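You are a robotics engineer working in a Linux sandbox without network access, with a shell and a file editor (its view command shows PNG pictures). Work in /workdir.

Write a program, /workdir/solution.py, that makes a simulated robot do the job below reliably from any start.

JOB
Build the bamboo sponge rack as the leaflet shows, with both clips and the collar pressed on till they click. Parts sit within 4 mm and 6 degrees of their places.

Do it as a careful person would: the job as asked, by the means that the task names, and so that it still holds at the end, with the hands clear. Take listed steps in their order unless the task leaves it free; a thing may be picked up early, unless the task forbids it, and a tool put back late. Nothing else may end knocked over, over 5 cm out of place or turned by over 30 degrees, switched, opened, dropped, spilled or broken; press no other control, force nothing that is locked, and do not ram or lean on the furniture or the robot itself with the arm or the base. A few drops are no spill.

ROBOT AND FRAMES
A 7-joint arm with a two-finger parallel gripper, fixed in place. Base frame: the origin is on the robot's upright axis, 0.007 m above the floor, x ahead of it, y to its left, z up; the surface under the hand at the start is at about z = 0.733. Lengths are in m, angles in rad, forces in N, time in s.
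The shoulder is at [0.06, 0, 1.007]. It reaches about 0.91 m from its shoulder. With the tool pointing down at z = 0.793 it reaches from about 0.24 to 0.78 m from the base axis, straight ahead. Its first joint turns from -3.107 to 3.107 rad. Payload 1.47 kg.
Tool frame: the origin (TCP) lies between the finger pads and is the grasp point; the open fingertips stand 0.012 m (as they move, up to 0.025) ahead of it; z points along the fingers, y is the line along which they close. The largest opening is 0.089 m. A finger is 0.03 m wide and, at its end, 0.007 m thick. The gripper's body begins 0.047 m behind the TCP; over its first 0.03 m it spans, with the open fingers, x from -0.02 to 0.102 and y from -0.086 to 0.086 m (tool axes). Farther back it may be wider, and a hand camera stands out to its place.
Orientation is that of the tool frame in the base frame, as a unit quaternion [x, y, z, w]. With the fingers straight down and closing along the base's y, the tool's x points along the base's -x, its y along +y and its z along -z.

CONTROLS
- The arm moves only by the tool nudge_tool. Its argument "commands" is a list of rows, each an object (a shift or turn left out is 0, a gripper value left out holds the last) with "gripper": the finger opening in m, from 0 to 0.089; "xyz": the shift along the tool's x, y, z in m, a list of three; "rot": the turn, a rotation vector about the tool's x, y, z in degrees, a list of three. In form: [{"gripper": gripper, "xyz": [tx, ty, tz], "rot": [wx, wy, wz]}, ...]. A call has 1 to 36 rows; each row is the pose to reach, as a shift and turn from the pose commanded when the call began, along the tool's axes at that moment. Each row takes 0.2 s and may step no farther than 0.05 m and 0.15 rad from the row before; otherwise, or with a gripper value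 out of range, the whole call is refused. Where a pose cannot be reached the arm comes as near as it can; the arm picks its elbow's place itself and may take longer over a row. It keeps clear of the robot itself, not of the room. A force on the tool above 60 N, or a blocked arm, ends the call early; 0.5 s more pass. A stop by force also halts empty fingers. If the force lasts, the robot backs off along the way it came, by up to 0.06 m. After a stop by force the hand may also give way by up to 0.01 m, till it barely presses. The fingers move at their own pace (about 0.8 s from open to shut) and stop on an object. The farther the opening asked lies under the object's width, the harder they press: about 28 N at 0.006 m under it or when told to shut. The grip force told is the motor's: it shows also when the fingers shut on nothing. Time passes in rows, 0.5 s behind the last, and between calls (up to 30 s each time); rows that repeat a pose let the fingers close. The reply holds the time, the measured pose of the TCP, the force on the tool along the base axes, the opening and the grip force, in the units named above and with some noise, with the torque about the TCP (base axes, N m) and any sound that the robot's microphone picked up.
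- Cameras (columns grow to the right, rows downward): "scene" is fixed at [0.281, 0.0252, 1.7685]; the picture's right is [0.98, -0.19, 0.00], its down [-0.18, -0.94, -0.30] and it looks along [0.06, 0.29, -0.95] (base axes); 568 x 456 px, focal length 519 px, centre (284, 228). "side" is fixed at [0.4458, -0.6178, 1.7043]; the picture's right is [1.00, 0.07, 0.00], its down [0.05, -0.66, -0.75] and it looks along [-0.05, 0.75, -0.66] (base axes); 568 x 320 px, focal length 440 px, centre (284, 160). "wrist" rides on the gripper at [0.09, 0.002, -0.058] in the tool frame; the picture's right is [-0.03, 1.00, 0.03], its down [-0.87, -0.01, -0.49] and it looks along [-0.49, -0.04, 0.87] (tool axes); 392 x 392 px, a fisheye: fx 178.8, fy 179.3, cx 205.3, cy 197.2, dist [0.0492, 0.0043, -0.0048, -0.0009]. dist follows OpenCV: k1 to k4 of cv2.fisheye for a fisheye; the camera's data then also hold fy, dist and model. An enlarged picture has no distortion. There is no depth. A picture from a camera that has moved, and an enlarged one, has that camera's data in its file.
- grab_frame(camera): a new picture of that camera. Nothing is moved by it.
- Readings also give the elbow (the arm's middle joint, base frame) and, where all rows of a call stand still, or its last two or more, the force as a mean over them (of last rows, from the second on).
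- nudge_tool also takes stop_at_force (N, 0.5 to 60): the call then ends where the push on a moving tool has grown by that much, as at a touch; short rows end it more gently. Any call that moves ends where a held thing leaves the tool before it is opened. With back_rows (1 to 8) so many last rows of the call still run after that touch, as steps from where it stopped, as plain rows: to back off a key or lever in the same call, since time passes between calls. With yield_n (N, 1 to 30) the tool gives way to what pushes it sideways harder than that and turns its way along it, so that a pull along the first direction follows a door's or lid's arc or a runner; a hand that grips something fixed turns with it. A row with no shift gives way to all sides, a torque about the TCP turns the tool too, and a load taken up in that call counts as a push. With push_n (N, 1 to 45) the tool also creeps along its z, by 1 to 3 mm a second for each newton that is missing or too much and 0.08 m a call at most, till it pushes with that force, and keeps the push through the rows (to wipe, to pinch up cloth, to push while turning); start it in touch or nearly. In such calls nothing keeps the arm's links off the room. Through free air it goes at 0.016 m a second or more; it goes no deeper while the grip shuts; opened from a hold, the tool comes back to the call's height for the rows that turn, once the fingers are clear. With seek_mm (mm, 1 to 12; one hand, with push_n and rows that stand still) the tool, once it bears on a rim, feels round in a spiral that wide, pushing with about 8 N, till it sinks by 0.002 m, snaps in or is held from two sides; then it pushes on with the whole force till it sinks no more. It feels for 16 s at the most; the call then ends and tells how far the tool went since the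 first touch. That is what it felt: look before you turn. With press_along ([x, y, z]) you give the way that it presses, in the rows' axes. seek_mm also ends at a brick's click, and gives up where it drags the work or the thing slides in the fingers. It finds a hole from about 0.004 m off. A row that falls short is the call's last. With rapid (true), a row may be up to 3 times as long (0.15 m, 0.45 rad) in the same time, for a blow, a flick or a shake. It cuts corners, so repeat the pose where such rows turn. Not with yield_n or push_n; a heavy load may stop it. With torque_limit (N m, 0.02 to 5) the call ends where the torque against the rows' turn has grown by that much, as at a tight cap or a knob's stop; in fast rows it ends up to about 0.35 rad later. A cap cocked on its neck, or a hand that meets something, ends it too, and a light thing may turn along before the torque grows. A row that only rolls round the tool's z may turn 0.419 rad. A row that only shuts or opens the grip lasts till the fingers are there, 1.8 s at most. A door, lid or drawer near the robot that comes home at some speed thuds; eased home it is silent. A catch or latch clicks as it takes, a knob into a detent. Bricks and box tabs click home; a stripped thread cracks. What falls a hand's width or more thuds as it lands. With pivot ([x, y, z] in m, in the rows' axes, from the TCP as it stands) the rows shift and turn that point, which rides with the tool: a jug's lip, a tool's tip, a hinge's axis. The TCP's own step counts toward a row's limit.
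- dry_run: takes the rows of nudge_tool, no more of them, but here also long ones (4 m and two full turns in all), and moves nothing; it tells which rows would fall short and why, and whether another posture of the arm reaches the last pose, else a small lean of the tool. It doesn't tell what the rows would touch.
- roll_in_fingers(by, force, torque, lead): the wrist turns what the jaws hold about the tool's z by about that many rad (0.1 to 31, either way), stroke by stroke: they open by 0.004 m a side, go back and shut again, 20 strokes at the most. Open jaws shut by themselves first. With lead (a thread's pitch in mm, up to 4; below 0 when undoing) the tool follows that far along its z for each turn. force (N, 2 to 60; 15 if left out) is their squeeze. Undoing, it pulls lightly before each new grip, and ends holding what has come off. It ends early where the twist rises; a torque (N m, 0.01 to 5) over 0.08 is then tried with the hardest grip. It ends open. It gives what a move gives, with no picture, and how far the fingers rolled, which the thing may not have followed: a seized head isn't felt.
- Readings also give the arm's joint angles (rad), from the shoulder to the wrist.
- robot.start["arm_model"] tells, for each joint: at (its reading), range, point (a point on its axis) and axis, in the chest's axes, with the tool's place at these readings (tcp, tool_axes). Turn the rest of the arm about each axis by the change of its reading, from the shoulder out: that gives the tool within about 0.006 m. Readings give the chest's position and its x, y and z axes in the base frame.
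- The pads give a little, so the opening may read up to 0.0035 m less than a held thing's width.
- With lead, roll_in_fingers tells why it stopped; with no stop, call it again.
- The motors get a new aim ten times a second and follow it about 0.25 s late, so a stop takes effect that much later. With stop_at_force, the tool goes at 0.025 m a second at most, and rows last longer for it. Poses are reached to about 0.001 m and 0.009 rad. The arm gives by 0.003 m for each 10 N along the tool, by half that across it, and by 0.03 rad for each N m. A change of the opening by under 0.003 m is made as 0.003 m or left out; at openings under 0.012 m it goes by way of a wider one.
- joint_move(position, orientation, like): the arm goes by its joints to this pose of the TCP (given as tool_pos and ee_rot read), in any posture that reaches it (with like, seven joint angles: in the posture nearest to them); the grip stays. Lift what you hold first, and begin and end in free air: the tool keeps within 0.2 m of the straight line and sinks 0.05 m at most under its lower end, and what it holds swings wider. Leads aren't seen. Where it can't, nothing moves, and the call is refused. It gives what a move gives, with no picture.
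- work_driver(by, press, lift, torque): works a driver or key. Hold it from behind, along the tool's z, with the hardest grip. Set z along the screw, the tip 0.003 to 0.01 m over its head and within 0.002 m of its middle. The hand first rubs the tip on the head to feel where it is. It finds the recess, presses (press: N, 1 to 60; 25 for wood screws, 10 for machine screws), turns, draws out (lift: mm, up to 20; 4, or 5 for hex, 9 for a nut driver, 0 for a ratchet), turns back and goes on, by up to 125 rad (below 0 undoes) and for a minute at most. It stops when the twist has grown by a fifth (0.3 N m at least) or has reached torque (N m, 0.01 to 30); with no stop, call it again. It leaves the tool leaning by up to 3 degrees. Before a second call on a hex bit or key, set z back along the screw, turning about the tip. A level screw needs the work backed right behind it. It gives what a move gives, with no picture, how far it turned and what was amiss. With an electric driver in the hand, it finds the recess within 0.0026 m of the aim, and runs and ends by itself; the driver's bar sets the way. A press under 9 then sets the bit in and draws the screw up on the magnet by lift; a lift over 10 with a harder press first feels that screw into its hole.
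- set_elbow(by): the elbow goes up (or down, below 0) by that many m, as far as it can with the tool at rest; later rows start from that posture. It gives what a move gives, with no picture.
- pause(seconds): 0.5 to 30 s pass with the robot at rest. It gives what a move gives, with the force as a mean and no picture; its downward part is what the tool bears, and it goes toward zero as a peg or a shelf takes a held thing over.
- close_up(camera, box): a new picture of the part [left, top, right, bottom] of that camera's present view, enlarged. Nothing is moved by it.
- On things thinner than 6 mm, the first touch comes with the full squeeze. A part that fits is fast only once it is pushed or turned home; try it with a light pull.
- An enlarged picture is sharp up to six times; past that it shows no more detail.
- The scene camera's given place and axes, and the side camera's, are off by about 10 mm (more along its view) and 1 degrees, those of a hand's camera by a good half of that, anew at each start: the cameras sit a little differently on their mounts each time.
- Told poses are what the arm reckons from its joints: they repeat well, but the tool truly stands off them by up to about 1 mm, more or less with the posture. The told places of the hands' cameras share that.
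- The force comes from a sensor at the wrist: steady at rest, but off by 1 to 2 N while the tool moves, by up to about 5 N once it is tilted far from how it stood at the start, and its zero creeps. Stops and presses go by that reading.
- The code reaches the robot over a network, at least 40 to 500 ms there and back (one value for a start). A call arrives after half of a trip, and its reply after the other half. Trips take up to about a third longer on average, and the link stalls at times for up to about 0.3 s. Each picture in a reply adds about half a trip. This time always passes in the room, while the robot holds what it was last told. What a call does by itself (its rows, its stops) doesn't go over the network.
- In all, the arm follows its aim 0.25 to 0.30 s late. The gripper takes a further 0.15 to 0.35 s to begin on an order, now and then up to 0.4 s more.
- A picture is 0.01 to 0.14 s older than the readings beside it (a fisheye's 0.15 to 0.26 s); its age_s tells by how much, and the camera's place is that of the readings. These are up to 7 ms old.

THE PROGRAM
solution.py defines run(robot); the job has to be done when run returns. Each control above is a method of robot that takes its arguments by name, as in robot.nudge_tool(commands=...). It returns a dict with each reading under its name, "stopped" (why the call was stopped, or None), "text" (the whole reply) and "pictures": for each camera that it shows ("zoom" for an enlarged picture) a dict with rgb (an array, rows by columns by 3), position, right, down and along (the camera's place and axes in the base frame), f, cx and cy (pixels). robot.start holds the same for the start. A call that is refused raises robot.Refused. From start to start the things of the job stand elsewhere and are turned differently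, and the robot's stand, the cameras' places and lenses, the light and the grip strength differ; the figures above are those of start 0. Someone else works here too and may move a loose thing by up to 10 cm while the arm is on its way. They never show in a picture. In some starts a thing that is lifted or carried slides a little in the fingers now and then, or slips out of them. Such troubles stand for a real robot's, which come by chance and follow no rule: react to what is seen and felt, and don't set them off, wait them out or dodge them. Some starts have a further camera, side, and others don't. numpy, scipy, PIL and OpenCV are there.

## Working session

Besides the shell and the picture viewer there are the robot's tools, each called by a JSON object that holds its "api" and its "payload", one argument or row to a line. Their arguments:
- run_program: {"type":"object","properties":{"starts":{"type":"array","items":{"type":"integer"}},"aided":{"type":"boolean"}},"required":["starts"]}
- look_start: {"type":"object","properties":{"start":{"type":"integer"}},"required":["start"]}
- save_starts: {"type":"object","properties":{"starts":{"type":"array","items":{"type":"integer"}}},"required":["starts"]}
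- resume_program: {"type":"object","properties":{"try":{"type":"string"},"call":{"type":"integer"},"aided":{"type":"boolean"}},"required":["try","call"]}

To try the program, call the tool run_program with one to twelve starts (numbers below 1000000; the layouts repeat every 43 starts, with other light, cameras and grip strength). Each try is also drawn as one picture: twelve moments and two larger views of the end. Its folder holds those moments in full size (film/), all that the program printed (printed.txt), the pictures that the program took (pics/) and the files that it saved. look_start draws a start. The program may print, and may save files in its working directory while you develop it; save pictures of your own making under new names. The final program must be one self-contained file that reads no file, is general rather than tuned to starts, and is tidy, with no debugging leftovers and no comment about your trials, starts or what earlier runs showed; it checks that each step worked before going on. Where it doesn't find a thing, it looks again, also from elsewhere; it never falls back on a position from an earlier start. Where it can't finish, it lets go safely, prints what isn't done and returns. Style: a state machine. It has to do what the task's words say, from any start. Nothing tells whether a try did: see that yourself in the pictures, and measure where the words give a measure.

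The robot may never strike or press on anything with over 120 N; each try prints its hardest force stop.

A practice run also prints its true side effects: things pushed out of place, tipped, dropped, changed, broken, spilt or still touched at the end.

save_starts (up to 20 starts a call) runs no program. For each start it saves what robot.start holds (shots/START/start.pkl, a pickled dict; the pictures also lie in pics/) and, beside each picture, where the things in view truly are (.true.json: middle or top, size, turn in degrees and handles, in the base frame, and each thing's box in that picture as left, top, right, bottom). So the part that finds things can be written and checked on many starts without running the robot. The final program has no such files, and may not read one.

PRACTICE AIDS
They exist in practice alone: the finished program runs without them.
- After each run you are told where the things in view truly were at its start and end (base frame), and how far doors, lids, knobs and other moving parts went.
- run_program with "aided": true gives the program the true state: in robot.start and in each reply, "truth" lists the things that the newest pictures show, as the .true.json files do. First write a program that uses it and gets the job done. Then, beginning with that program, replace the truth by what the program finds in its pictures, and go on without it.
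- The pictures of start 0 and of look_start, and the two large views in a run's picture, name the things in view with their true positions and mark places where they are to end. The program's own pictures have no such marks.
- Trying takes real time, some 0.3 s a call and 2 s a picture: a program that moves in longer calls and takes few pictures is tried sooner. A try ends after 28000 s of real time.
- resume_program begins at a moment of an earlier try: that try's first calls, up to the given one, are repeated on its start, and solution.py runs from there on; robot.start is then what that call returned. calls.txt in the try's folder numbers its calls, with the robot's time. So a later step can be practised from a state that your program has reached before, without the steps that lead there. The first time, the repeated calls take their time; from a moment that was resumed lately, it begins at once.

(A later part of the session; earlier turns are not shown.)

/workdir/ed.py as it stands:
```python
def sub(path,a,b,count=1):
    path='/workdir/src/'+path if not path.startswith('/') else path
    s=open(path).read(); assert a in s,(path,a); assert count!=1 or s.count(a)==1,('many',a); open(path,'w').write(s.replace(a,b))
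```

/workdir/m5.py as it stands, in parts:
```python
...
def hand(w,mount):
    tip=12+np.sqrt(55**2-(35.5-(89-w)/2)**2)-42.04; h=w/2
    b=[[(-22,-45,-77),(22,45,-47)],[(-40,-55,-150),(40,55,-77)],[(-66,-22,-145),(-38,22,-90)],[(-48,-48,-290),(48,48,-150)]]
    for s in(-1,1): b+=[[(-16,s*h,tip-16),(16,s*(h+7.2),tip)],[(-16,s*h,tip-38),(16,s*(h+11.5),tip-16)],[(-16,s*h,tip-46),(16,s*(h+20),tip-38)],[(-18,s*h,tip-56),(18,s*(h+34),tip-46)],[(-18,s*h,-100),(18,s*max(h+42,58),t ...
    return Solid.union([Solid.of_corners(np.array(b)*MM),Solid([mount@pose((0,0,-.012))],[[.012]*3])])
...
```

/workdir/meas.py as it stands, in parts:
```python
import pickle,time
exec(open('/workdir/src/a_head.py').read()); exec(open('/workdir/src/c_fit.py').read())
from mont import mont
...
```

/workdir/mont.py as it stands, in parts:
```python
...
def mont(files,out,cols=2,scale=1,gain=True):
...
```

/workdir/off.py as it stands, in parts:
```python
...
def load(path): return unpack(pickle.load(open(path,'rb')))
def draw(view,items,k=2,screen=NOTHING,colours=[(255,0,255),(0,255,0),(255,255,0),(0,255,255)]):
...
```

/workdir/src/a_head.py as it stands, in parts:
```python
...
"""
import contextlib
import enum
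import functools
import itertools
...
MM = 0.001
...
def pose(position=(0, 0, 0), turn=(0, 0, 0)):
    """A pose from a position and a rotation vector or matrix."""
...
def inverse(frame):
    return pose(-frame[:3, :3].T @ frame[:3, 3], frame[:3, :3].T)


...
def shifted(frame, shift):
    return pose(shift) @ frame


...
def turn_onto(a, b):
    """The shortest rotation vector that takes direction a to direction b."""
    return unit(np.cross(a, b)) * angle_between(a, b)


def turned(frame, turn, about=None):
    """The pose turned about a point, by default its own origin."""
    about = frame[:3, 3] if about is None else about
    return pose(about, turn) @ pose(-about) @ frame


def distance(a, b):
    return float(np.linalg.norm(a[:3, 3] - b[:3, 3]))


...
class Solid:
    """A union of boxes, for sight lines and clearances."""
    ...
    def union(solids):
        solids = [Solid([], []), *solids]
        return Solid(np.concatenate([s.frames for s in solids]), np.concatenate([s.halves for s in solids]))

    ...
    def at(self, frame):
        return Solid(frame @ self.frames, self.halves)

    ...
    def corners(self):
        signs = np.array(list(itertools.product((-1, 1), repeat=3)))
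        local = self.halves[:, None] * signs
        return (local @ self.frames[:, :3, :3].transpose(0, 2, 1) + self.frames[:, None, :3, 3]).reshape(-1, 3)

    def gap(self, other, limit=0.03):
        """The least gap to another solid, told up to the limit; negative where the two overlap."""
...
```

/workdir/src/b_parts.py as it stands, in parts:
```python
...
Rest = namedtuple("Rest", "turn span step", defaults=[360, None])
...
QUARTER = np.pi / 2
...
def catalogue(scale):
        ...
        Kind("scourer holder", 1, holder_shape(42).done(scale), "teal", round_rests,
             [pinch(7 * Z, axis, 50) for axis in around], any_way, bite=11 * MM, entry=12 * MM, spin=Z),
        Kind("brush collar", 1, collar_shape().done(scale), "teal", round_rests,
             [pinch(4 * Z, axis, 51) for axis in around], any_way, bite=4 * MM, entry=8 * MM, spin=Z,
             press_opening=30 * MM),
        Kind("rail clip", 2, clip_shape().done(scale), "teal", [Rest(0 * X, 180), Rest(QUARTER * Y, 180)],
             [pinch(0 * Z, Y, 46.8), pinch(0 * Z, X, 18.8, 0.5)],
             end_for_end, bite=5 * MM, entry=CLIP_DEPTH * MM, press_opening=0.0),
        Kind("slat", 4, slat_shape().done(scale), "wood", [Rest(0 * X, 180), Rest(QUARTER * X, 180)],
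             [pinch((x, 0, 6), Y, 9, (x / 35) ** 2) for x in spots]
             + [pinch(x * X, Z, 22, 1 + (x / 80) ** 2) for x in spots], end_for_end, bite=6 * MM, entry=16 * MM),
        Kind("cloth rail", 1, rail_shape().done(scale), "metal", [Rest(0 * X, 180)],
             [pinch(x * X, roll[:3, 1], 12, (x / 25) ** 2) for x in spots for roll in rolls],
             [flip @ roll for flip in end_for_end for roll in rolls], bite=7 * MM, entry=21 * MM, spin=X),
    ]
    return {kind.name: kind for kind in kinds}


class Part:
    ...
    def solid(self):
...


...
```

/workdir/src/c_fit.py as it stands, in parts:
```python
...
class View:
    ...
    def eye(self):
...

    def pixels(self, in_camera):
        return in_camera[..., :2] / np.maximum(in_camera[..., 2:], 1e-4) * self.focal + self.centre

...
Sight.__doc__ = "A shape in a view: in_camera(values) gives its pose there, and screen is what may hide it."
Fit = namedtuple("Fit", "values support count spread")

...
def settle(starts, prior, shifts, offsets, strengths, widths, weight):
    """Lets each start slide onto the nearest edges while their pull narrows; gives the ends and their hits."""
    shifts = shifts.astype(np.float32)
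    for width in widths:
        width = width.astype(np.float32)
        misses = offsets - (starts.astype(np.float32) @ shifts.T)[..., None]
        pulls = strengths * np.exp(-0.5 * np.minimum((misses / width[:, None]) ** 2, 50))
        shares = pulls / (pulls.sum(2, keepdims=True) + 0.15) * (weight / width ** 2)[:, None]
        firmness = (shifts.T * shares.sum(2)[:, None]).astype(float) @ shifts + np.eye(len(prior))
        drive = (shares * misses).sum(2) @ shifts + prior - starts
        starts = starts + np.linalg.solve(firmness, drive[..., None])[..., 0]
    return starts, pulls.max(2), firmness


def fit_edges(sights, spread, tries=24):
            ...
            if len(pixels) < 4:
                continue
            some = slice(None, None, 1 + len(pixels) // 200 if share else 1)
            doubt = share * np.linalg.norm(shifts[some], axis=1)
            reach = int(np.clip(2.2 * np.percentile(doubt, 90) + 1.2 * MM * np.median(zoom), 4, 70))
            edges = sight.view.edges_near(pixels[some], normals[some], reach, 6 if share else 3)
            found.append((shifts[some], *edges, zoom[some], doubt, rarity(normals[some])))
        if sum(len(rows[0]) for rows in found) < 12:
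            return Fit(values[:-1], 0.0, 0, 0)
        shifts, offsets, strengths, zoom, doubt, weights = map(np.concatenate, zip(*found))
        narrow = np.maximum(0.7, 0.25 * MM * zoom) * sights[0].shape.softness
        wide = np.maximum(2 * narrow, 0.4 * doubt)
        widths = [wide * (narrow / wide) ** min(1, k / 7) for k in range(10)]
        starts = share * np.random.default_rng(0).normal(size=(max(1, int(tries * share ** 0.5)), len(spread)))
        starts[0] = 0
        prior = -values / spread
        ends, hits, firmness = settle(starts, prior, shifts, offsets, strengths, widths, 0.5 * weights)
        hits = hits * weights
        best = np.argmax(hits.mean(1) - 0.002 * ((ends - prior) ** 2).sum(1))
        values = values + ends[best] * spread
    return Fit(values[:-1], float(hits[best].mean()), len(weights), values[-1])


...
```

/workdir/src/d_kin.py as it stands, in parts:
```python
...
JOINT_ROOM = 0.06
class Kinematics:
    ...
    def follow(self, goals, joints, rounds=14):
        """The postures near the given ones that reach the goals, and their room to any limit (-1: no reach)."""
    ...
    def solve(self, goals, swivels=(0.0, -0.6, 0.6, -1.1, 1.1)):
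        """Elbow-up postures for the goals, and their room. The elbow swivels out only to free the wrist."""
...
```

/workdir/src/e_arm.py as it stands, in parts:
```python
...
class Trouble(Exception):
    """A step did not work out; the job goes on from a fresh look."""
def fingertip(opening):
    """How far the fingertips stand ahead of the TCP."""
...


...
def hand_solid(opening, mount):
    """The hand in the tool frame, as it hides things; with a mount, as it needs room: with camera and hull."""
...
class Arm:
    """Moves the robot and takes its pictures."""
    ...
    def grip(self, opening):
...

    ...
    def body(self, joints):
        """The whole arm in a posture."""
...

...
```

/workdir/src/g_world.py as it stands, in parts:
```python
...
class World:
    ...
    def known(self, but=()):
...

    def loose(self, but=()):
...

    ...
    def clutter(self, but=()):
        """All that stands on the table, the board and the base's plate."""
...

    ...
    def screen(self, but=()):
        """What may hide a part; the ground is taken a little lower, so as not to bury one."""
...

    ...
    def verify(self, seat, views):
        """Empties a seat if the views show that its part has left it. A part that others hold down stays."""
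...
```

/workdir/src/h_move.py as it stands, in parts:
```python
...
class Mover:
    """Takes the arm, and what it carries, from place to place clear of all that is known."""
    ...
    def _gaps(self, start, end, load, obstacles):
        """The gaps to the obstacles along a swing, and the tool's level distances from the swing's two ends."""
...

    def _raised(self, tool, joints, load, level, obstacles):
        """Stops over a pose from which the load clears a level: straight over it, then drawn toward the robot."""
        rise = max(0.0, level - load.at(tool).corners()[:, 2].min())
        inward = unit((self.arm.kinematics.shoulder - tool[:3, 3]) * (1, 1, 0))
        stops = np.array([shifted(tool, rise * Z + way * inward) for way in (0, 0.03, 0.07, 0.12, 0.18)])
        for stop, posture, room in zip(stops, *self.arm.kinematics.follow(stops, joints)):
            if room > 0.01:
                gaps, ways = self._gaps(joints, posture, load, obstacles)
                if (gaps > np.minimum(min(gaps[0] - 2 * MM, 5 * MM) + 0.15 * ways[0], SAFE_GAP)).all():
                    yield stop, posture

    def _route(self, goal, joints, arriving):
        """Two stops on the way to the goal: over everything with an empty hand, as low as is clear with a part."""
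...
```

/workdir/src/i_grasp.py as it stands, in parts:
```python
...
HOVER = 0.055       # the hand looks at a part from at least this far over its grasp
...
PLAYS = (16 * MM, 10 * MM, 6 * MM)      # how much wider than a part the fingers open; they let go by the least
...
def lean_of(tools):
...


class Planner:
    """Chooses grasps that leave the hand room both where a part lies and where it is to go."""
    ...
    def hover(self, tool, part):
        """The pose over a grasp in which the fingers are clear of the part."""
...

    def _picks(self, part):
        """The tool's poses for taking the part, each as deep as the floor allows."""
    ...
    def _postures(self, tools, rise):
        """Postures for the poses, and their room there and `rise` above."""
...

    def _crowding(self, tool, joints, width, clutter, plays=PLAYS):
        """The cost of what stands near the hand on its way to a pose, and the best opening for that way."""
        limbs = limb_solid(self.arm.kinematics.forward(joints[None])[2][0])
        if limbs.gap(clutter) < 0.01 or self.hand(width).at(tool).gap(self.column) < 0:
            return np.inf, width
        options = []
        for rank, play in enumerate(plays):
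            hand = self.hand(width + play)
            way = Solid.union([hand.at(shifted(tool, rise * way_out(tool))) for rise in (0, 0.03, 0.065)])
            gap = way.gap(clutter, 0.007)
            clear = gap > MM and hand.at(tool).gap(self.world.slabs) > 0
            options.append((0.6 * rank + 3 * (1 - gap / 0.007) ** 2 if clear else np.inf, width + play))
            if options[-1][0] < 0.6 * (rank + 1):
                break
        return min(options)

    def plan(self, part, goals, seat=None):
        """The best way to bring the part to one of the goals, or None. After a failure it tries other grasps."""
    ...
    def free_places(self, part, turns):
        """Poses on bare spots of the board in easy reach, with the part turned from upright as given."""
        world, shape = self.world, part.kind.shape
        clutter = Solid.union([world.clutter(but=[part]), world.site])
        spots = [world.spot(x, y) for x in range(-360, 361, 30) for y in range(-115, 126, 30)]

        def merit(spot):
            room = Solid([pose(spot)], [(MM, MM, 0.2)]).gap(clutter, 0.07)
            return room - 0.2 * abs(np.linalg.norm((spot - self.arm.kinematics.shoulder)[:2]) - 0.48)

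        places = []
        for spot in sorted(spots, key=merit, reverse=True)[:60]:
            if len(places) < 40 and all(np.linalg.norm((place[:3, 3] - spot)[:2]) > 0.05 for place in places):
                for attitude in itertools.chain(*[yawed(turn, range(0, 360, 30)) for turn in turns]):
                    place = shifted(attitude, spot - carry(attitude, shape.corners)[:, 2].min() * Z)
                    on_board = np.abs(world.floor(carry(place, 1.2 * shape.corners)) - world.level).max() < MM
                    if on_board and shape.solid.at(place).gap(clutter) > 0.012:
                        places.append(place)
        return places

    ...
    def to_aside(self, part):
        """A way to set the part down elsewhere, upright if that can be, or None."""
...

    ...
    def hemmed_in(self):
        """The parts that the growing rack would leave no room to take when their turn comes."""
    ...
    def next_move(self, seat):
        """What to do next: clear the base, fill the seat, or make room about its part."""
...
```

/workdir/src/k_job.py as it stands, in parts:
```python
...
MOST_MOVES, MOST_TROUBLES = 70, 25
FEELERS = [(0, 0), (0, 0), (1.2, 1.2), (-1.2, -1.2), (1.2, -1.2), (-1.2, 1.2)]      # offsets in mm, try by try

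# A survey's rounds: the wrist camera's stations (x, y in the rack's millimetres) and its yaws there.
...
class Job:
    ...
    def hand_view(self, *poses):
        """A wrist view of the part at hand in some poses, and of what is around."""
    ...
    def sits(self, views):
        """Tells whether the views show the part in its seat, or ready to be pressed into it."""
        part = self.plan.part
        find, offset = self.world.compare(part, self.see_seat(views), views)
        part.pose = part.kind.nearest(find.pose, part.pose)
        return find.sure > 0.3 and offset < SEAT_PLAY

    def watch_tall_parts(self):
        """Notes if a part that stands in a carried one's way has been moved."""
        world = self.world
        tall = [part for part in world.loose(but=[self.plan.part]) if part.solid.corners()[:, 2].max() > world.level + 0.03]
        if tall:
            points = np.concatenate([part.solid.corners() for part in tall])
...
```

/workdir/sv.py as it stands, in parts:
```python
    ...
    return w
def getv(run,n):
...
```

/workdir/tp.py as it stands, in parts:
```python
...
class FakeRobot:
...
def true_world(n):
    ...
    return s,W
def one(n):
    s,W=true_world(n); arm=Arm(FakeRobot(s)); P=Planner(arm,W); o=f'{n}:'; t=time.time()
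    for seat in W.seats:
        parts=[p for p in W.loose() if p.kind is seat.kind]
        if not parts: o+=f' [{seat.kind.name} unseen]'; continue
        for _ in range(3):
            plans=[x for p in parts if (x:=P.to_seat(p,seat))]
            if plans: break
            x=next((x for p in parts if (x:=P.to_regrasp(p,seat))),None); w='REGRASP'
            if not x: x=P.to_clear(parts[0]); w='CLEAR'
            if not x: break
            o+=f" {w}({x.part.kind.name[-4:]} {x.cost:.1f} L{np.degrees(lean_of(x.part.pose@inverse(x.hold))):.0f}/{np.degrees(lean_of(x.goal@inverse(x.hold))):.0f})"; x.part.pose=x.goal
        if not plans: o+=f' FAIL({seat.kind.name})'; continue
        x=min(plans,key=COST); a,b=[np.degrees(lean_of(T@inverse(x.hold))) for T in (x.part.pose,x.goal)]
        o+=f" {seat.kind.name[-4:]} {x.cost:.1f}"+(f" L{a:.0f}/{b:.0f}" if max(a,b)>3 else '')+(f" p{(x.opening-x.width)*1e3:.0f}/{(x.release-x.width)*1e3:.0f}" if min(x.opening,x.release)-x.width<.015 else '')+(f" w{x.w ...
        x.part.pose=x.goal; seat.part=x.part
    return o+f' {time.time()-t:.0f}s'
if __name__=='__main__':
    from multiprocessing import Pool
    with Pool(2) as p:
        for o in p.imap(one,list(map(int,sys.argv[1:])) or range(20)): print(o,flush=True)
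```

```bash
cd /workdir && sed 's/  */ /g' runs/019_start0/log.txt | awk '/view 110 /{f=1} /view 121 /{f=0} f' | grep "^ t\|hold" | cut -c1-100 | head -44; python3 sv.py 019_start0 400 110 111 114 120
```

```text
 hold sure [0.7] n 93 change [-0.2 -0. 0.3][ 0.1 -0. -0.1]
 t 825.8 at [-123. 58.4 180.9] F [-0.7 0.4 -0.5] w 45.6 
 t 828.2 at [-123.9 58.6 176.3] F [-0.7 0. 0.1] w 45.6 STOP stopped in row 7: touch 
 t 829.4 at [-122.4 58.8 176.5] F [-0.5 0.4 -0.6] w 45.6 
 t 831.1 at [-123.7 59. 176.4] F [-2.2 -1.4 5.4] w 45.6 
 t 832.9 at [-123.4 59.1 176.4] F [-1.5 -0.6 8.8] w 45.6 
 t 834.4 at [-123.6 59.2 176.6] F [-1.2 -0.2 1.7] w 45.6 
 hold sure [0.73] n 87 change [ 0.5 -0.2 -0.5][ 0.1 0.2 -0.1]
 t 836.6 at [-124.3 58.9 187. ] F [-0.8 0. -0.8] w 45.6 
 hold sure [0.74] n 87 change [ 0.2 -0. -0.3][ 0. 0.1 -0.1]
 t 838.6 at [-125.1 58.8 181.7] F [-0.8 0.3 -0.7] w 45.6 
 hold sure [0.72] n 87 change [ 0.1 -0. -0. ][-0. -0.1 -0. ]
 t 840.6 at [-125.7 58.1 179.8] F [-0.6 0. -0.5] w 45.6 
 t 843.4 at [-126.4 59. 170.8] F [-1.2 -0.4 3.9] w 45.6 
 t 844.7 at [-127. 58.6 170.6] F [-0.1 0.3 1.8] w 45.6 
 hold sure [0.74] n 87 change [ 0.1 -0. -0.1][-0. 0. -0.]
 t 846.9 at [-127.2 59.2 182. ] F [-0.3 0.5 -0.5] w 45.6 
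 hold sure [0.73] n 87 change [-0. 0. -0.][-0. -0.1 -0. ]
 t 848.6 at [-125.4 59. 181.4] F [-0.4 0.2 -0.8] w 45.6 
 hold sure [0.69] n 87 change [-0.1 -0. 0. ][-0. 0.1 -0. ]
 t 850.6 at [-123.9 58.9 179.9] F [-0.4 -0.2 -0.9] w 45.6 
 t 852.8 at [-123.5 59.9 176.7] F [-0.2 0.4 0.3] w 45.6 STOP stopped in row 7: touch 
 t 854.1 at [-123.7 60. 176.8] F [-0.7 0.2 -0.1] w 45.6 
 t 855.8 at [-124.2 60.8 176.3] F [-0.9 -0.5 5.1] w 45.6 
 t 857.5 at [-124.3 60.5 176.1] F [-1.3 -0.5 9. ] w 45.6 
 t 859.0 at [-124.4 60.5 176.4] F [-1.1 -0.4 2.5] w 45.6 
 hold sure [0.72] n 87 change [0. 0. 0.][ 0. 0.1 -0.1]
 t 861.2 at [-124. 59.8 186.7] F [-0.8 0.2 -0.9] w 45.6 
 hold sure [0.71] n 87 change [-0. 0. -0.][ 0. -0.1 -0. ]
 t 863.2 at [-124.1 57.8 181.9] F [-0.6 0.1 -0.7] w 45.6 
 hold sure [0.68] n 87 change [ 0.1 0. -0.1][-0. 0.1 -0. ]
 t 865.4 at [-125.6 56.5 179.3] F [-0.7 0. -0.4] w 45.6 
 t 867.9 at [-125.3 57.4 170.9] F [-0.1 0.6 0.4] w 45.6 STOP stopped in row 9: touch 
 t 869.2 at [-125.4 57.5 170.9] F [-0.4 0.4 -0.1] w 45.6 
 t 871.0 at [-125.6 58.2 170.7] F [-0.7 0.1 5.2] w 45.6 
 t 872.4 at [-125.8 58.1 170.8] F [-0.6 0.1 2. ] w 45.6 
 hold sure [0.73] n 87 change [ 0. -0. 0.][-0. -0.1 -0. ]
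 t 874.5 at [-125.8 58.3 170.7] F [-1.1 -0.5 7.4] w 45.6 
 t 876.3 at [-126.3 58.7 170.7] F [-2.3 -1.6 11.5] w 45.6 
 t 878.0 at [-126.2 58.6 170.6] F [-0.8 -0.5 14.8] w 45.6 
 t 879.8 at [-126.3 58.8 170.4] F [-1.5 -1. 19.9] w 45.6 
 t 881.7 at [-126.2 58.6 168.3] F [-1. -0.3 20.7] w 45.6 ['heard: snap']
 t 883.6 at [-126.5 58.8 168.6] F [0. 1.3 1.7] w 45.6 
 t 885.6 at [-126.5 57.9 166.7] F [-0.7 0.1 -0.4] w 61.2 
```

View /tmp/m.png

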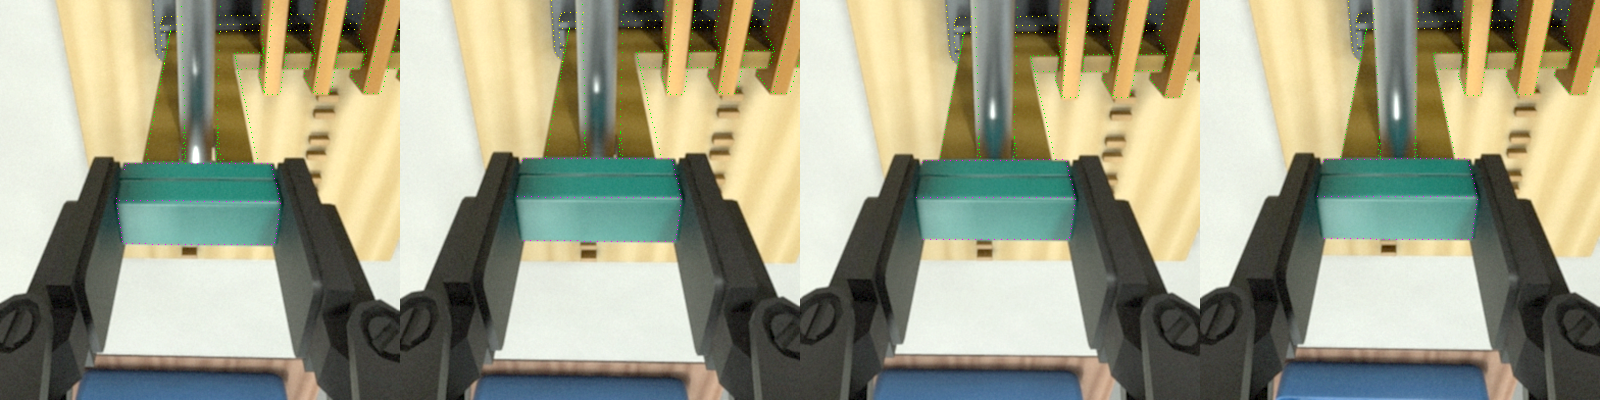

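```bash
cd /workdir && python3 - <<'E'
from ed import sub
sub('a_head.py','import contextlib\n','import contextlib\nimport copy\n')
sub('c_fit.py','''    def pixels(self, in_camera):''','''    def behind(self, solid):
        """The same view, with what the solid hides left out."""
        view = copy.copy(self)
        view.blind = Solid.union([self.blind, solid])
        return view

    def pixels(self, in_camera):''')
sub('c_fit.py','"values support count spread"','"values support count"')
sub('c_fit.py','Fit(values[:-1], 0.0, 0, 0)','Fit(values[:-1], 0.0, 0)')
sub('c_fit.py','len(weights), values[-1])','len(weights))')
sub('c_fit.py','return starts, pulls.max(2), firmness','return starts, pulls.max(2)')
sub('c_fit.py','ends, hits, firmness = settle','ends, hits = settle')
sub('k_job.py','''        part = self.plan.part
        part.clicked = self.arm.clicked
        self.arm.grip(self.plan.width + PLAYS[0])
        if not part.clicked and not self.sits(self.hand_view(part.pose)):
            raise Trouble(f"the {part.kind.name} is not in its seat")
''','''        part = self.plan.part
        part.clicked = self.arm.clicked
        views = self.hand_view(part.pose)
        if not part.clicked and not self.sits(views):
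            raise Trouble(f"the {part.kind.name} is not in its seat")
        for seat in self.world.seats:
            if seat.part and seat.kind is part.kind and distance(seat.place, self.plan.seat.place) < 0.04:
                self.world.verify(seat, views)
                self.stale |= seat.part is None
''')
sub('k_job.py','''FEELERS = [(0, 0), (0, 0), (1.2, 1.2), (-1.2, -1.2), (1.2, -1.2), (-1.2, 1.2)]      # offsets in mm, try by try
''','''
# The offsets in millimetres at which a part is tried in its seat, one after the other.
FEELERS = [(0, 0), (0, 0), (1.2, 1.2), (-1.2, -1.2), (1.2, -1.2), (-1.2, 1.2), (2.2, 0), (-2.2, 0)]
''')
sub('b_parts.py','''"wood", [Rest(0 * X, 180), Rest(QUARTER * X, 180)],
''','''"wood",
             [Rest(0 * X, 180), Rest(QUARTER * X, 180), Rest(QUARTER * Y, 180)],
''')
s=open('tp.py').read()
a=s.index('def one(n)'); b=s.index("if __name__")
s=s[:a]+'''def one(n):
    s,W=true_world(n); arm=Arm(FakeRobot(s)); P=Planner(arm,W); o=f'{n}:'; t=time.time(); M=Mover(arm,W)
    def route(x):
        try:
            T=x.part.pose@inverse(x.hold); H=P.hover(T,x.part); (j,),_=arm.kinematics.solve(H[None])
            M._route(H,j,hand_solid(x.opening,arm.mount))
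            T=shifted(T,0.03*Z); (j,),_=arm.kinematics.solve(T[None]); arm.aim=T; arm.reading={'joint angles':j,'grip_width':x.width}
            M.held,M.hold=x.part,x.hold
            H=shifted(x.goal,(x.part.kind.entry+.025)*Z)@inverse(x.hold); (j,),_=arm.kinematics.solve(H[None]); M._route(H,j,M.load()); r=''
        except Trouble: r=' NOROUTE'+('held' if M.held else '')
        M.held=None; x.part.pose=x.goal; H=P.hover(x.goal@inverse(x.hold),x.part); (j,),_=arm.kinematics.solve(H[None]); arm.aim=H; arm.reading={'joint angles':j,'grip_width':x.width+.006}
        return r
    def say(x):
        a,b=[np.degrees(lean_of(T@inverse(x.hold))) for T in (x.part.pose,x.goal)]; k=x.part.kind
        o=f" {'' if x.seat else 'ASIDE '}{k.name[-4:]} {x.cost:.1f}"+(f" L{a:.0f}/{b:.0f}" if max(a,b)>3 else '')+(f" p{(x.opening-x.width)*1e3:.0f}" if x.opening-x.width<.015 else '')+(f" w{x.width*1e3:.0f}" if abs(x.width-k.pinches[0].width)>.002 else '')+','
        r=route(x); return o+r if x.cost>4 or r or not x.seat else ''
    for p in P.hemmed_in():
        x=P.to_aside(p); o+=' EARLY'+(say(x) if x else ' none')
    for seat in W.seats:
        if not [p for p in W.loose() if p.kind is seat.kind]: o+=f' [{seat.kind.name} unseen]'; continue
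        for _ in range(4):
            x=P.next_move(seat)
            if not x: o+=f' FAIL({seat.kind.name})'; break
            o+=say(x)
            if x.seat: seat.part=x.part; break
    return o+f' {time.time()-t:.0f}s'
'''+s[b:]
open('tp.py','w').write(s)
E
grep -n "\.spread" src/*.py; python3 - <<'E'
import os; os.chdir('/workdir')
from off import *
H=hand_solid(0.025,np.eye(4)); print(H[-2:].corners()[:,1:].reshape(2,8,2)[:,:4]*1e3, fingertip(.025))
E
time python3 tp.py
```

```text
[[[-44.17 -29.9 ]
  [-19.7   24.89]
  [-38.69 -32.34]
  [-14.22  22.44]]

 [[ 38.69 -32.34]
  [ 14.22  22.44]
  [ 44.17 -29.9 ]
  [ 19.7   24.89]]] 0.02488852339059596
0: slat 4.1, 11s
1: clip 3.6 w18, NOROUTEheld 8s
2: EARLY ASIDE clip 1.6 p10 w18, 10s
3: 8s
4: 8s
5: 8s
6: 8s
7: 8s
8: 9s
9: 9s
10: EARLY ASIDE clip 0.8 w18, 9s
11: lder 0.1, NOROUTEheld 9s
12: slat 4.1 p10, 8s
13: 8s
14: 10s
15: 7s
16: EARLY none ASIDE slat 7.6 L45/45 p10 w21, slat 13.3 L45/45, FAIL(slat) 9s
17: slat 4.1 p10, 8s
18: slat 12.8 L15/15 p10, 14s
19: slat 4.5 p6, 10s
real	1m34.674s
user	3m3.987s
sys	0m0.116s
```

```bash
cd /workdir && cat src/d_kin.py | sed -n 3,67p; cat > t16.py <<'E'
from tp import *
old=Mover._route
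def dbg(self,goal,joints,arriving):
    try: return old(self,goal,joints,arriving)
    except Trouble:
        arm,world,leaving=self.arm,self.world,self.load(); obstacles=world.solid(but=[self.held])
        print('from',arm.joints,'to',joints)
        for h in (.18,.23,.29):
            st=[list(self._raised(*end,world.level+h,obstacles)) for end in ((arm.aim,arm.joints,leaving),(goal,joints,arriving))]
            print(h,[len(x) for x in st])
            if all(st): print((self._gaps(st[0][0][1],st[1][0][1],leaving,obstacles)[0]*1e3).round().min())
        print('gap0',leaving.at(arm.aim).gap(obstacles),leaving.at(goal).gap(obstacles),(inverse(world.rack)@arm.aim)[:3].T)
        raise
Mover._route=dbg
print(one(1)); print(one(11))
s,W=true_world(16); arm=Arm(FakeRobot(s)); P=Planner(arm,W)
for p in W.loose():
    if p.kind.name=='slat':
        print((inverse(W.rack)@p.pose)[:3].T[[0,2,3]].ravel(), np.linalg.norm((p.pose[:3,3]-arm.kinematics.shoulder)[:2]))
        picks=list(P._picks(p)); j,r=P._postures(np.array([k.tool for k in picks]),HOVER); cl=W.clutter(but=[p])
        ok=[(round(k.cost,1),round(np.degrees(lean_of(k.tool))),(inverse(p.pose)@k.tool)[0,3].round(3),round(P._crowding(k.tool,jj,k.width,cl)[0],1),round(P.hand(k.width).at(k.tool).gap(W.leaflet),3),round(P.hand(k.width+.006).at(k.tool).gap(W.slabs),4)) for k,jj,rr in zip(picks,j,r) if rr>JOINT_ROOM]
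        print(len(picks),len(ok),sorted(ok)[:4])
E
python3 t16.py 2>&1 | sed 's/np.float64//g'
```

```text
JOINT_ROOM = 0.06


class Kinematics:
    """Forward and inverse kinematics, for many postures at once."""

    def __init__(self, start):
        model = start["arm_model"]
        self.home = np.array(model["at"])
        self.limits = np.array(model["range"])
        self.axes = unit(np.array(model["axis"]))
        self.points = np.array(model["point"]) + start["chest position"]
        self.shoulder = self.points[0]
        axes = Rotation.from_matrix(np.array(model["tool_axes"]).T).as_matrix()
        self.tool = pose(np.add(model["tcp"], start["chest position"]), axes)
        self.skews = np.array([np.cross(np.eye(3), axis) for axis in self.axes])

    def forward(self, joints):
        """Tool poses, and each joint's axis and a point on it."""
        frames = np.tile(np.eye(4), (len(joints), 1, 1))
        step = frames.copy()
        axes, points = [], []
        for angles, axis, point, skew in zip(joints.T[..., None, None] - self.home[:, None, None, None],
                                             self.axes, self.points, self.skews):
            axes.append(frames[:, :3, :3] @ axis)
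            points.append(frames[:, :3, :3] @ point + frames[:, :3, 3])
            step[:, :3, :3] = np.eye(3) + np.sin(angles) * skew + (1 - np.cos(angles)) * (skew @ skew)
            step[:, :3, 3] = point - step[:, :3, :3] @ point
            frames = frames @ step
        return frames @ self.tool, np.stack(axes, 1), np.stack(points, 1)

    def follow(self, goals, joints, rounds=14):
        """The postures near the given ones that reach the goals, and their room to any limit (-1: no reach)."""
        joints = np.array(np.broadcast_to(joints, (len(goals), 7)))
        for _ in range(rounds):
            tools, axes, points = self.forward(joints)
            miss = np.c_[goals[:, :3, 3] - tools[:, :3, 3],
                         0.3 * turn_of(goals[:, :3, :3] @ tools[:, :3, :3].transpose(0, 2, 1))]
            rates = np.concatenate([np.cross(axes, tools[:, None, :3, 3] - points), 0.3 * axes], 2)
            rates[:, 2] = 0
            step = (rates @ np.linalg.solve(rates.transpose(0, 2, 1) @ rates + 1e-4 * np.eye(6), miss[..., None]))[..., 0]
            joints += step / np.maximum(1, np.abs(step).max(1, keepdims=True) / 0.5)
            joints[:, 3] = np.maximum(joints[:, 3], 0.4)
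        room = np.minimum(joints - self.limits[:, 0], self.limits[:, 1] - joints).min(1)
        room = np.minimum(room, joints[:, 3] - 0.4)
        return joints, np.where(np.linalg.norm(miss, axis=1) < MM, room, -1)

    def solve(self, goals, swivels=(0.0, -0.6, 0.6, -1.1, 1.1)):
        """Elbow-up postures for the goals, and their room. The elbow swivels out only to free the wrist."""
        wrist = goals[:, :3, 3] - 0.25 * goals[:, :3, 2] - self.shoulder
        joints = np.tile([0, 0.4, swivels[0], 1.6, 0, 1.1, 0], (len(goals), 1))
        joints[:, 0] = np.arctan2(wrist[:, 1], wrist[:, 0]) - 0.7 * swivels[0]
        rest = self.forward(joints)[0][:, :3, :3].transpose(0, 2, 1) @ goals[:, :3, :3]
        joints[:, 6] = np.arctan2(rest[:, 1, 0] - rest[:, 0, 1], rest[:, 0, 0] + rest[:, 1, 1])
        joints = self.follow(goals, joints)[0]
        joints[:, ::2] = (joints[:, ::2] + np.pi) % (2 * np.pi) - np.pi
        joints, room = self.follow(goals, joints, 3)
        cramped = np.flatnonzero((room > -1) & (room < 2 * JOINT_ROOM))
        if len(cramped) and swivels[1:]:
            others, more = self.solve(goals[cramped], swivels[1:])
            better = more > room[cramped]
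            joints[cramped[better]], room[cramped[better]] = others[better], more[better]
        return joints, room


from [ 0.99  0.79 -0.6   1.52  0.5   0.99  2.87] to [ 0.61  0.27  0.    1.75 -0.    1.12 -0.09]
0.18 [0, 5]
0.23 [0, 5]
0.29 [0, 5]
gap0 0.006266010854816432 0.02634642857142859 [[-0.17 -0.98  0.  ]
 [-0.98  0.17  0.  ]
 [ 0.    0.   -1.  ]
 [ 0.09  0.12  0.06]]
1: clip 3.6 w18, NOROUTEheld 9s
from [ 0.76  0.93  0.    0.95 -0.    1.26  0.62] to [ 0.65  0.59  0.    1.46 -0.    1.09  1.07]
0.18 [0, 5]
0.23 [0, 5]
0.29 [0, 4]
gap0 0.011366912435245055 0.02435299910550824 [[ 0.68  0.73  0.  ]
 [ 0.73 -0.68  0.  ]
 [ 0.    0.   -1.  ]
 [ 0.05  0.12  0.11]]
11: lder 0.1, NOROUTEheld 10s
[ 1.    0.02  0.    0.    0.    1.   -0.16 -0.13  0.01] 0.4878530618946652
489 489 [((0.1), 0, (0.0), 0.0, 0.03, 0.01), ((0.1), 0, (0.0), 0.0, 0.03, 0.01), ((0.2), 15, (-0.005), 0.0, 0.03, 0.006), ((0.2), 15, (-0.005), 0.0, 0.03, 0.006)]
[-1.    0.05  0.    0.05  1.    0.    0.03  0.17 -0.01] 0.7277223440296442
157 1 [((3.9), 30, (0.048), inf, 0.004, -0.0041)]
[-0.16  0.99  0.    0.99  0.16  0.   -0.4   0.05 -0.01] 0.7653658014309237
226 79 [((2.4), 0, (-0.057), inf, 0.03, -0.0024), ((2.5), 15, (-0.005), 0.0, 0.03, 0.0012), ((2.5), 15, (-0.005), 0.0, 0.03, 0.0012), ((2.6), 15, (-0.024), 0.6, 0.03, 0.0012)]
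[ 0.   -1.    0.    0.    0.    1.   -0.31  0.01  0.01] 0.675868781643301
510 294 [((0.1), 0, (0.0), 0.0, 0.03, 0.01), ((0.1), 0, (0.0), 0.0, 0.03, 0.01), ((0.2), 15, (0.005), 0.0, 0.03, 0.006), ((0.2), 15, (0.005), 0.0, 0.03, 0.006)]
```

```bash
cd /workdir && python3 - <<'E'
from ed import sub
sub('h_move.py','''straight over it, then drawn toward the robot."""''','''straight over it, else toward the robot or aside."""''')
sub('h_move.py','''        stops = np.array([shifted(tool, rise * Z + way * inward) for way in (0, 0.03, 0.07, 0.12, 0.18)])
''','''        asides = [way * inward for way in (0, 0.03, -0.03, 0.07, 0.12, 0.18)]
        asides += [way * np.cross(Z, inward) for way in (0.03, -0.03)]
        stops = np.array([shifted(tool, rise * Z + aside) for aside in asides])
''')
sub('h_move.py','min(gaps[0] - 2 * MM, 5 * MM)','min(gaps[0] - 2 * MM, 3 * MM)')
sub('i_grasp.py','for rise in (0, 0.03, 0.065)])','for rise in (0, 0.03, 0.06, 0.09, 0.12)])')
E
python3 tp.py 1 11; grep -n "view\|==" runs/019_start16/log.txt | sed -n 10,22p | tr '\n' ' '; cat > t17.py <<'E'
from sv import *
ims=[]
for n in map(int,sys.argv[2:]):
    v,s,w=getv(sys.argv[1],n); _,_,w=getv(sys.argv[1],n+4)
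    ims.append(draw(v,[(w.board,w.rack,2)]+[(p.kind.shape,p.pose,0) for p in w.known()],1,w.screen()))
print((inverse(w.rack)@w.leaflet.frames[1])[:3].T,w.leaflet.halves[1],w.scale)
for p in w.known():
    if p.kind.name=='slat': print((inverse(w.rack)@p.pose)[:3].T[[0,3]].ravel()*1e3)
mont(ims,'/tmp/m.png',2,1,False)
E
python3 t17.py 019_start16 13
```

```text
1: 9s
11: lder 0.1, NOROUTEheld 10s
23:== SURVEY real 32 sim 41.8 24:   view 9 scene (1368, 1512) 27:   view 10 wrist (781, 784) 30:   view 11 wrist (781, 784) 33:   view 12 wrist (781, 783) 145:   view 13 scene (1368, 1512) 148:   view 14 wrist (782, 784) 151:   view 15 wrist (782, 784) 154:   view 16 wrist (782, 783) 176:== CHOOSE real 159 sim 120.2 178:== APPROACH real 159 sim 120.2 183:   view 17 scene (456, 568) 184:   view 18 wrist (392, 392) [[ 1.    0.06  0.  ]
 [-0.06  1.   -0.02]
 [-0.    0.02  1.  ]
 [-0.13  0.32 -0.  ]] [0.21 0.09 0.  ] 0.9497746274349428
[-204.33  978.9     2.62 -408.     47.82   -6.79]
[-998.84   48.13    2.83   26.48  174.32   -7.33]
[ 999.96    9.06   -1.87 -164.92 -126.02   10.85]
[  -1.   1000.      0.82 -305.01    9.14   10.54]
```

View /tmp/m.png

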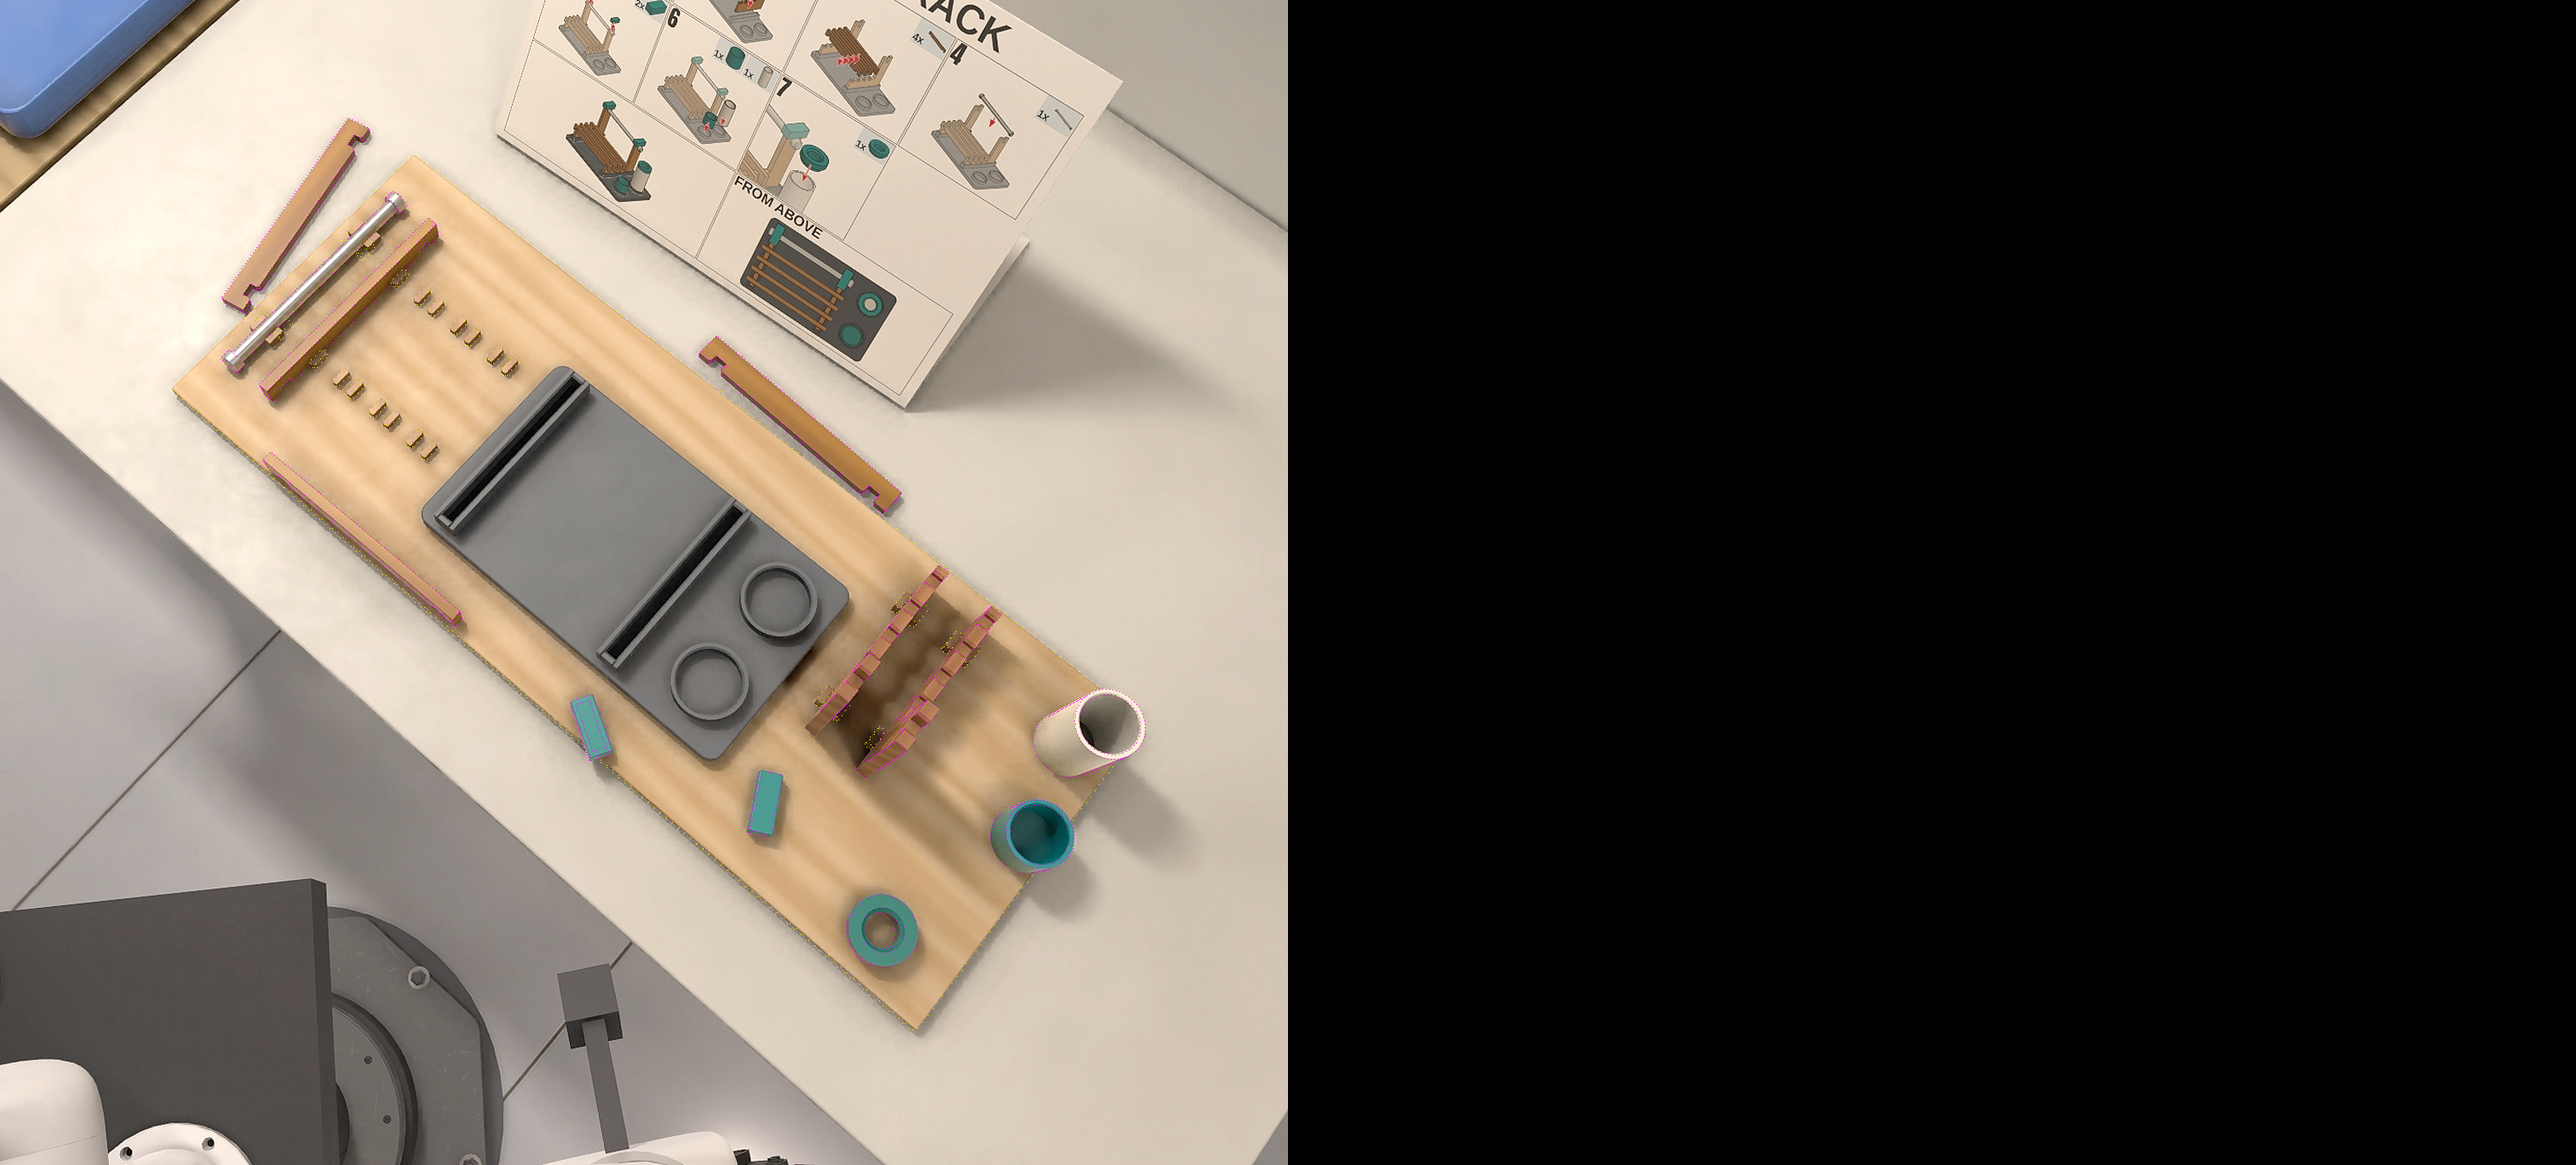

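```bash
cd /workdir && python3 - <<'E'
from ed import sub
sub('i_grasp.py','''                        parts += [part] * (plan is None or plan.cost > AWKWARD)
''','''                        if plan is None or plan.cost > AWKWARD:
                            parts.append(part)
''')
E
python3 t16.py; python3 tp.py 16 18
```

```text
0.0 (11.4, 0, 'rail clip')
0.02 (17.4, 10, 'rail clip')
0.04 (17.4, 10, 'rail clip')
0.06 (17.4, 10, 'rail clip')
0.08 (20.4, 10, 'rail clip')
0.1 (20.6, 32, 'rail clip')
0.12 (20.6, 32, 'rail clip')
0.14 (26.0, 32, 'rail clip')
11: lder 0.1, NOROUTEheld 11s
16: EARLY none EARLY ASIDE clip 1.5 L15/15, EARLY ASIDE clip 1.6 p10 w18, ASIDE slat 6.8 L45/45 w21, slat 13.3 L45/45, FAIL(slat) clip 6.9 L60/30, ASIDE clip 1.0 w18, ASIDE clip 0.3, ASIDE clip 0.3, ASIDE clip 0.3, 17s
18: EARLY ASIDE slat 2.3 p6, 10s
```

```bash
cd /workdir && cat > t16.py <<'E'
from tp import *
old=Mover._route
def dbg(self,goal,joints,arriving):
    try: return old(self,goal,joints,arriving)
    except Trouble:
        arm,world,leaving=self.arm,self.world,self.load(); obstacles=world.solid(but=[self.held])
        (j,),room=arm.kinematics.follow(shifted(arm.aim,.15*Z)[None],arm.joints); g,w=self._gaps(arm.joints,j,leaving,obstacles); print(room,g*1e3,w[0]*1e3,leaving.at(arm.aim).gap(world.leaflet),arm.body(arm.joints)[:3].gap(obstacles))
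        raise
Mover._route=dbg
print(one(11))
s,W=true_world(16); arm=Arm(FakeRobot(s)); P=Planner(arm,W)
p=[p for p in W.loose() if p.kind.name=='slat'][1]
picks=list(P._picks(p)); j,r=P._postures(np.array([k.tool for k in picks]),HOVER); cl=W.clutter(but=[p])
ok=[(round(k.cost,1),round(np.degrees(lean_of(k.tool))),(inverse(p.pose)@k.tool)[0,3].round(3),round(P._crowding(k.tool,jj,k.width,cl)[0],1),round(P.hand(k.width).at(k.tool).gap(W.leaflet),3),round(P.hand(k.width+.006).at(k.tool).gap(W.slabs),4),round(P.hand(k.width+.004).at(k.tool).gap(p.solid),4)) for k,jj,rr in zip(picks,j,r) if rr>JOINT_ROOM]
print(len(picks),len(ok))
for o in sorted(ok,key=lambda o:-o[5])[:8]: print(o)
E
python3 t16.py | sed 's/np.float64//g'
```

```text
[-1.] [11.37 16.18 19.76 20.65 21.33 21.8  22.06 22.12 21.98 21.62 23.88 24.23 23.05 21.63 19.96 18.05 15.9  20.28] [0.   1.64 3.01 4.09 4.9  5.42 5.67 5.63 5.32 4.74 3.87 2.73 1.32 0.36 2.31 4.53 7.01 9.75] 0.03 0.03
11: lder 0.1, NOROUTEheld 11s
323 102
((8.7), 16, (0.081), 1.2, 0.021, 0.0003, 0.0013)
((6.7), 16, (0.081), 1.2, 0.021, 0.0003, 0.0013)
((10.5), 18, (0.062), 1.2, 0.025, 0.0002, 0.0004)
((8.5), 18, (0.062), 1.2, 0.025, 0.0002, 0.0004)
((11.0), 18, (0.081), inf, 0.028, -0.0, 0.0004)
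((9.0), 18, (0.081), inf, 0.028, -0.0, 0.0004)
((9.6), 30, (0.076), inf, 0.018, -0.0001, 0.0011)
((7.6), 30, (0.076), inf, 0.018, -0.0001, 0.0011)
```

```bash
cd /workdir && python3 - <<'E'
from ed import sub
sub('h_move.py','''        """Stops over a pose from which the load clears a level: straight over it, else toward the robot or aside."""''','''        """Stops over a pose from which the load clears a level: straight over it, else leaning in or drawn in."""''')
sub('h_move.py','''        asides = [way * inward for way in (0, 0.03, -0.03, 0.07, 0.12, 0.18)]
        asides += [way * np.cross(Z, inward) for way in (0.03, -0.03)]
        stops = np.array([shifted(tool, rise * Z + aside) for aside in asides])
''','''        stops = np.array([turned(shifted(tool, rise * Z + way * inward), lean * np.cross(Z, inward))
                          for way in (0, 0.03, -0.03, 0.07, 0.12, 0.18) for lean in (0, 0.15, 0.3)])
''')
sub('i_grasp.py','''        for spot in sorted(spots, key=merit, reverse=True)[:60]:''','''        for spot in sorted(spots, key=merit, reverse=True):''')
E
python3 tp.py 11 16
```

```text
11: 10s
16: EARLY none EARLY ASIDE clip 1.5 L15/15, EARLY ASIDE clip 1.6 p10 w18, ASIDE slat 6.8 L45/45 w21, slat 13.3 L45/45, FAIL(slat) clip 6.9 L60/30, ASIDE clip 1.0 w18, ASIDE clip 0.3, ASIDE clip 0.3, ASIDE clip 0.3, 17s
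```

```bash
cd /workdir && cat > t16.py <<'E'
from tp import *
s,W=true_world(16); arm=Arm(FakeRobot(s)); P=Planner(arm,W)
for p in W.loose(): print(p.kind.name,(inverse(W.rack)@p.pose)[:3,3]*1e3,p.pose[2,:3])
p=[p for p in W.loose() if p.kind.name=='slat'][1]
up = p.pose[2, :3] * (np.abs(p.pose[2, :3]) == np.abs(p.pose[2, :3]).max()); print(up,turn_onto(up + 1e-6 * X, Z))
pl=P.free_places(p,[0*X,turn_onto(up + 1e-6 * X, Z)]); print(len(pl))
for q in pl[::4]: print((inverse(W.rack)@q)[:3,3]*1e3,q[2,:3],(inverse(W.rack)@q)[:2,0])
print(P.plan(p,pl))
E
python3 t16.py | sed 's/np.float64//g' | head -32
```

```text
end panel [233.19  57.09  66.3 ] [-0. -0.  1.]
end panel [185.6   57.07  66.52] [-0.  0.  1.]
brush holder [334.91  99.54  45.29] [-0.  0.  1.]
scourer holder [350.74  22.39  20.54] [-0. -0.  1.]
brush collar [309.81 -97.     9.39] [-0. -0.  1.]
rail clip [  61.86 -121.06    7.31] [ 0.  0. -1.]
rail clip [193.02 -81.06   7.84] [-1.  0.  0.]
slat [-408.     47.82   -6.79] [ 0. -1. -0.]
slat [ 26.48 174.32  -7.33] [0.   1.   0.01]
slat [-164.92 -126.02   10.85] [-0. -0.  1.]
slat [-305.01    9.14   10.54] [0. 0. 1.]
cloth rail [-345.62    9.17    7.91] [-0.  0.  1.]
[0. 1. 0.] [ 1.57 -0.    0.  ]
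0
None
```

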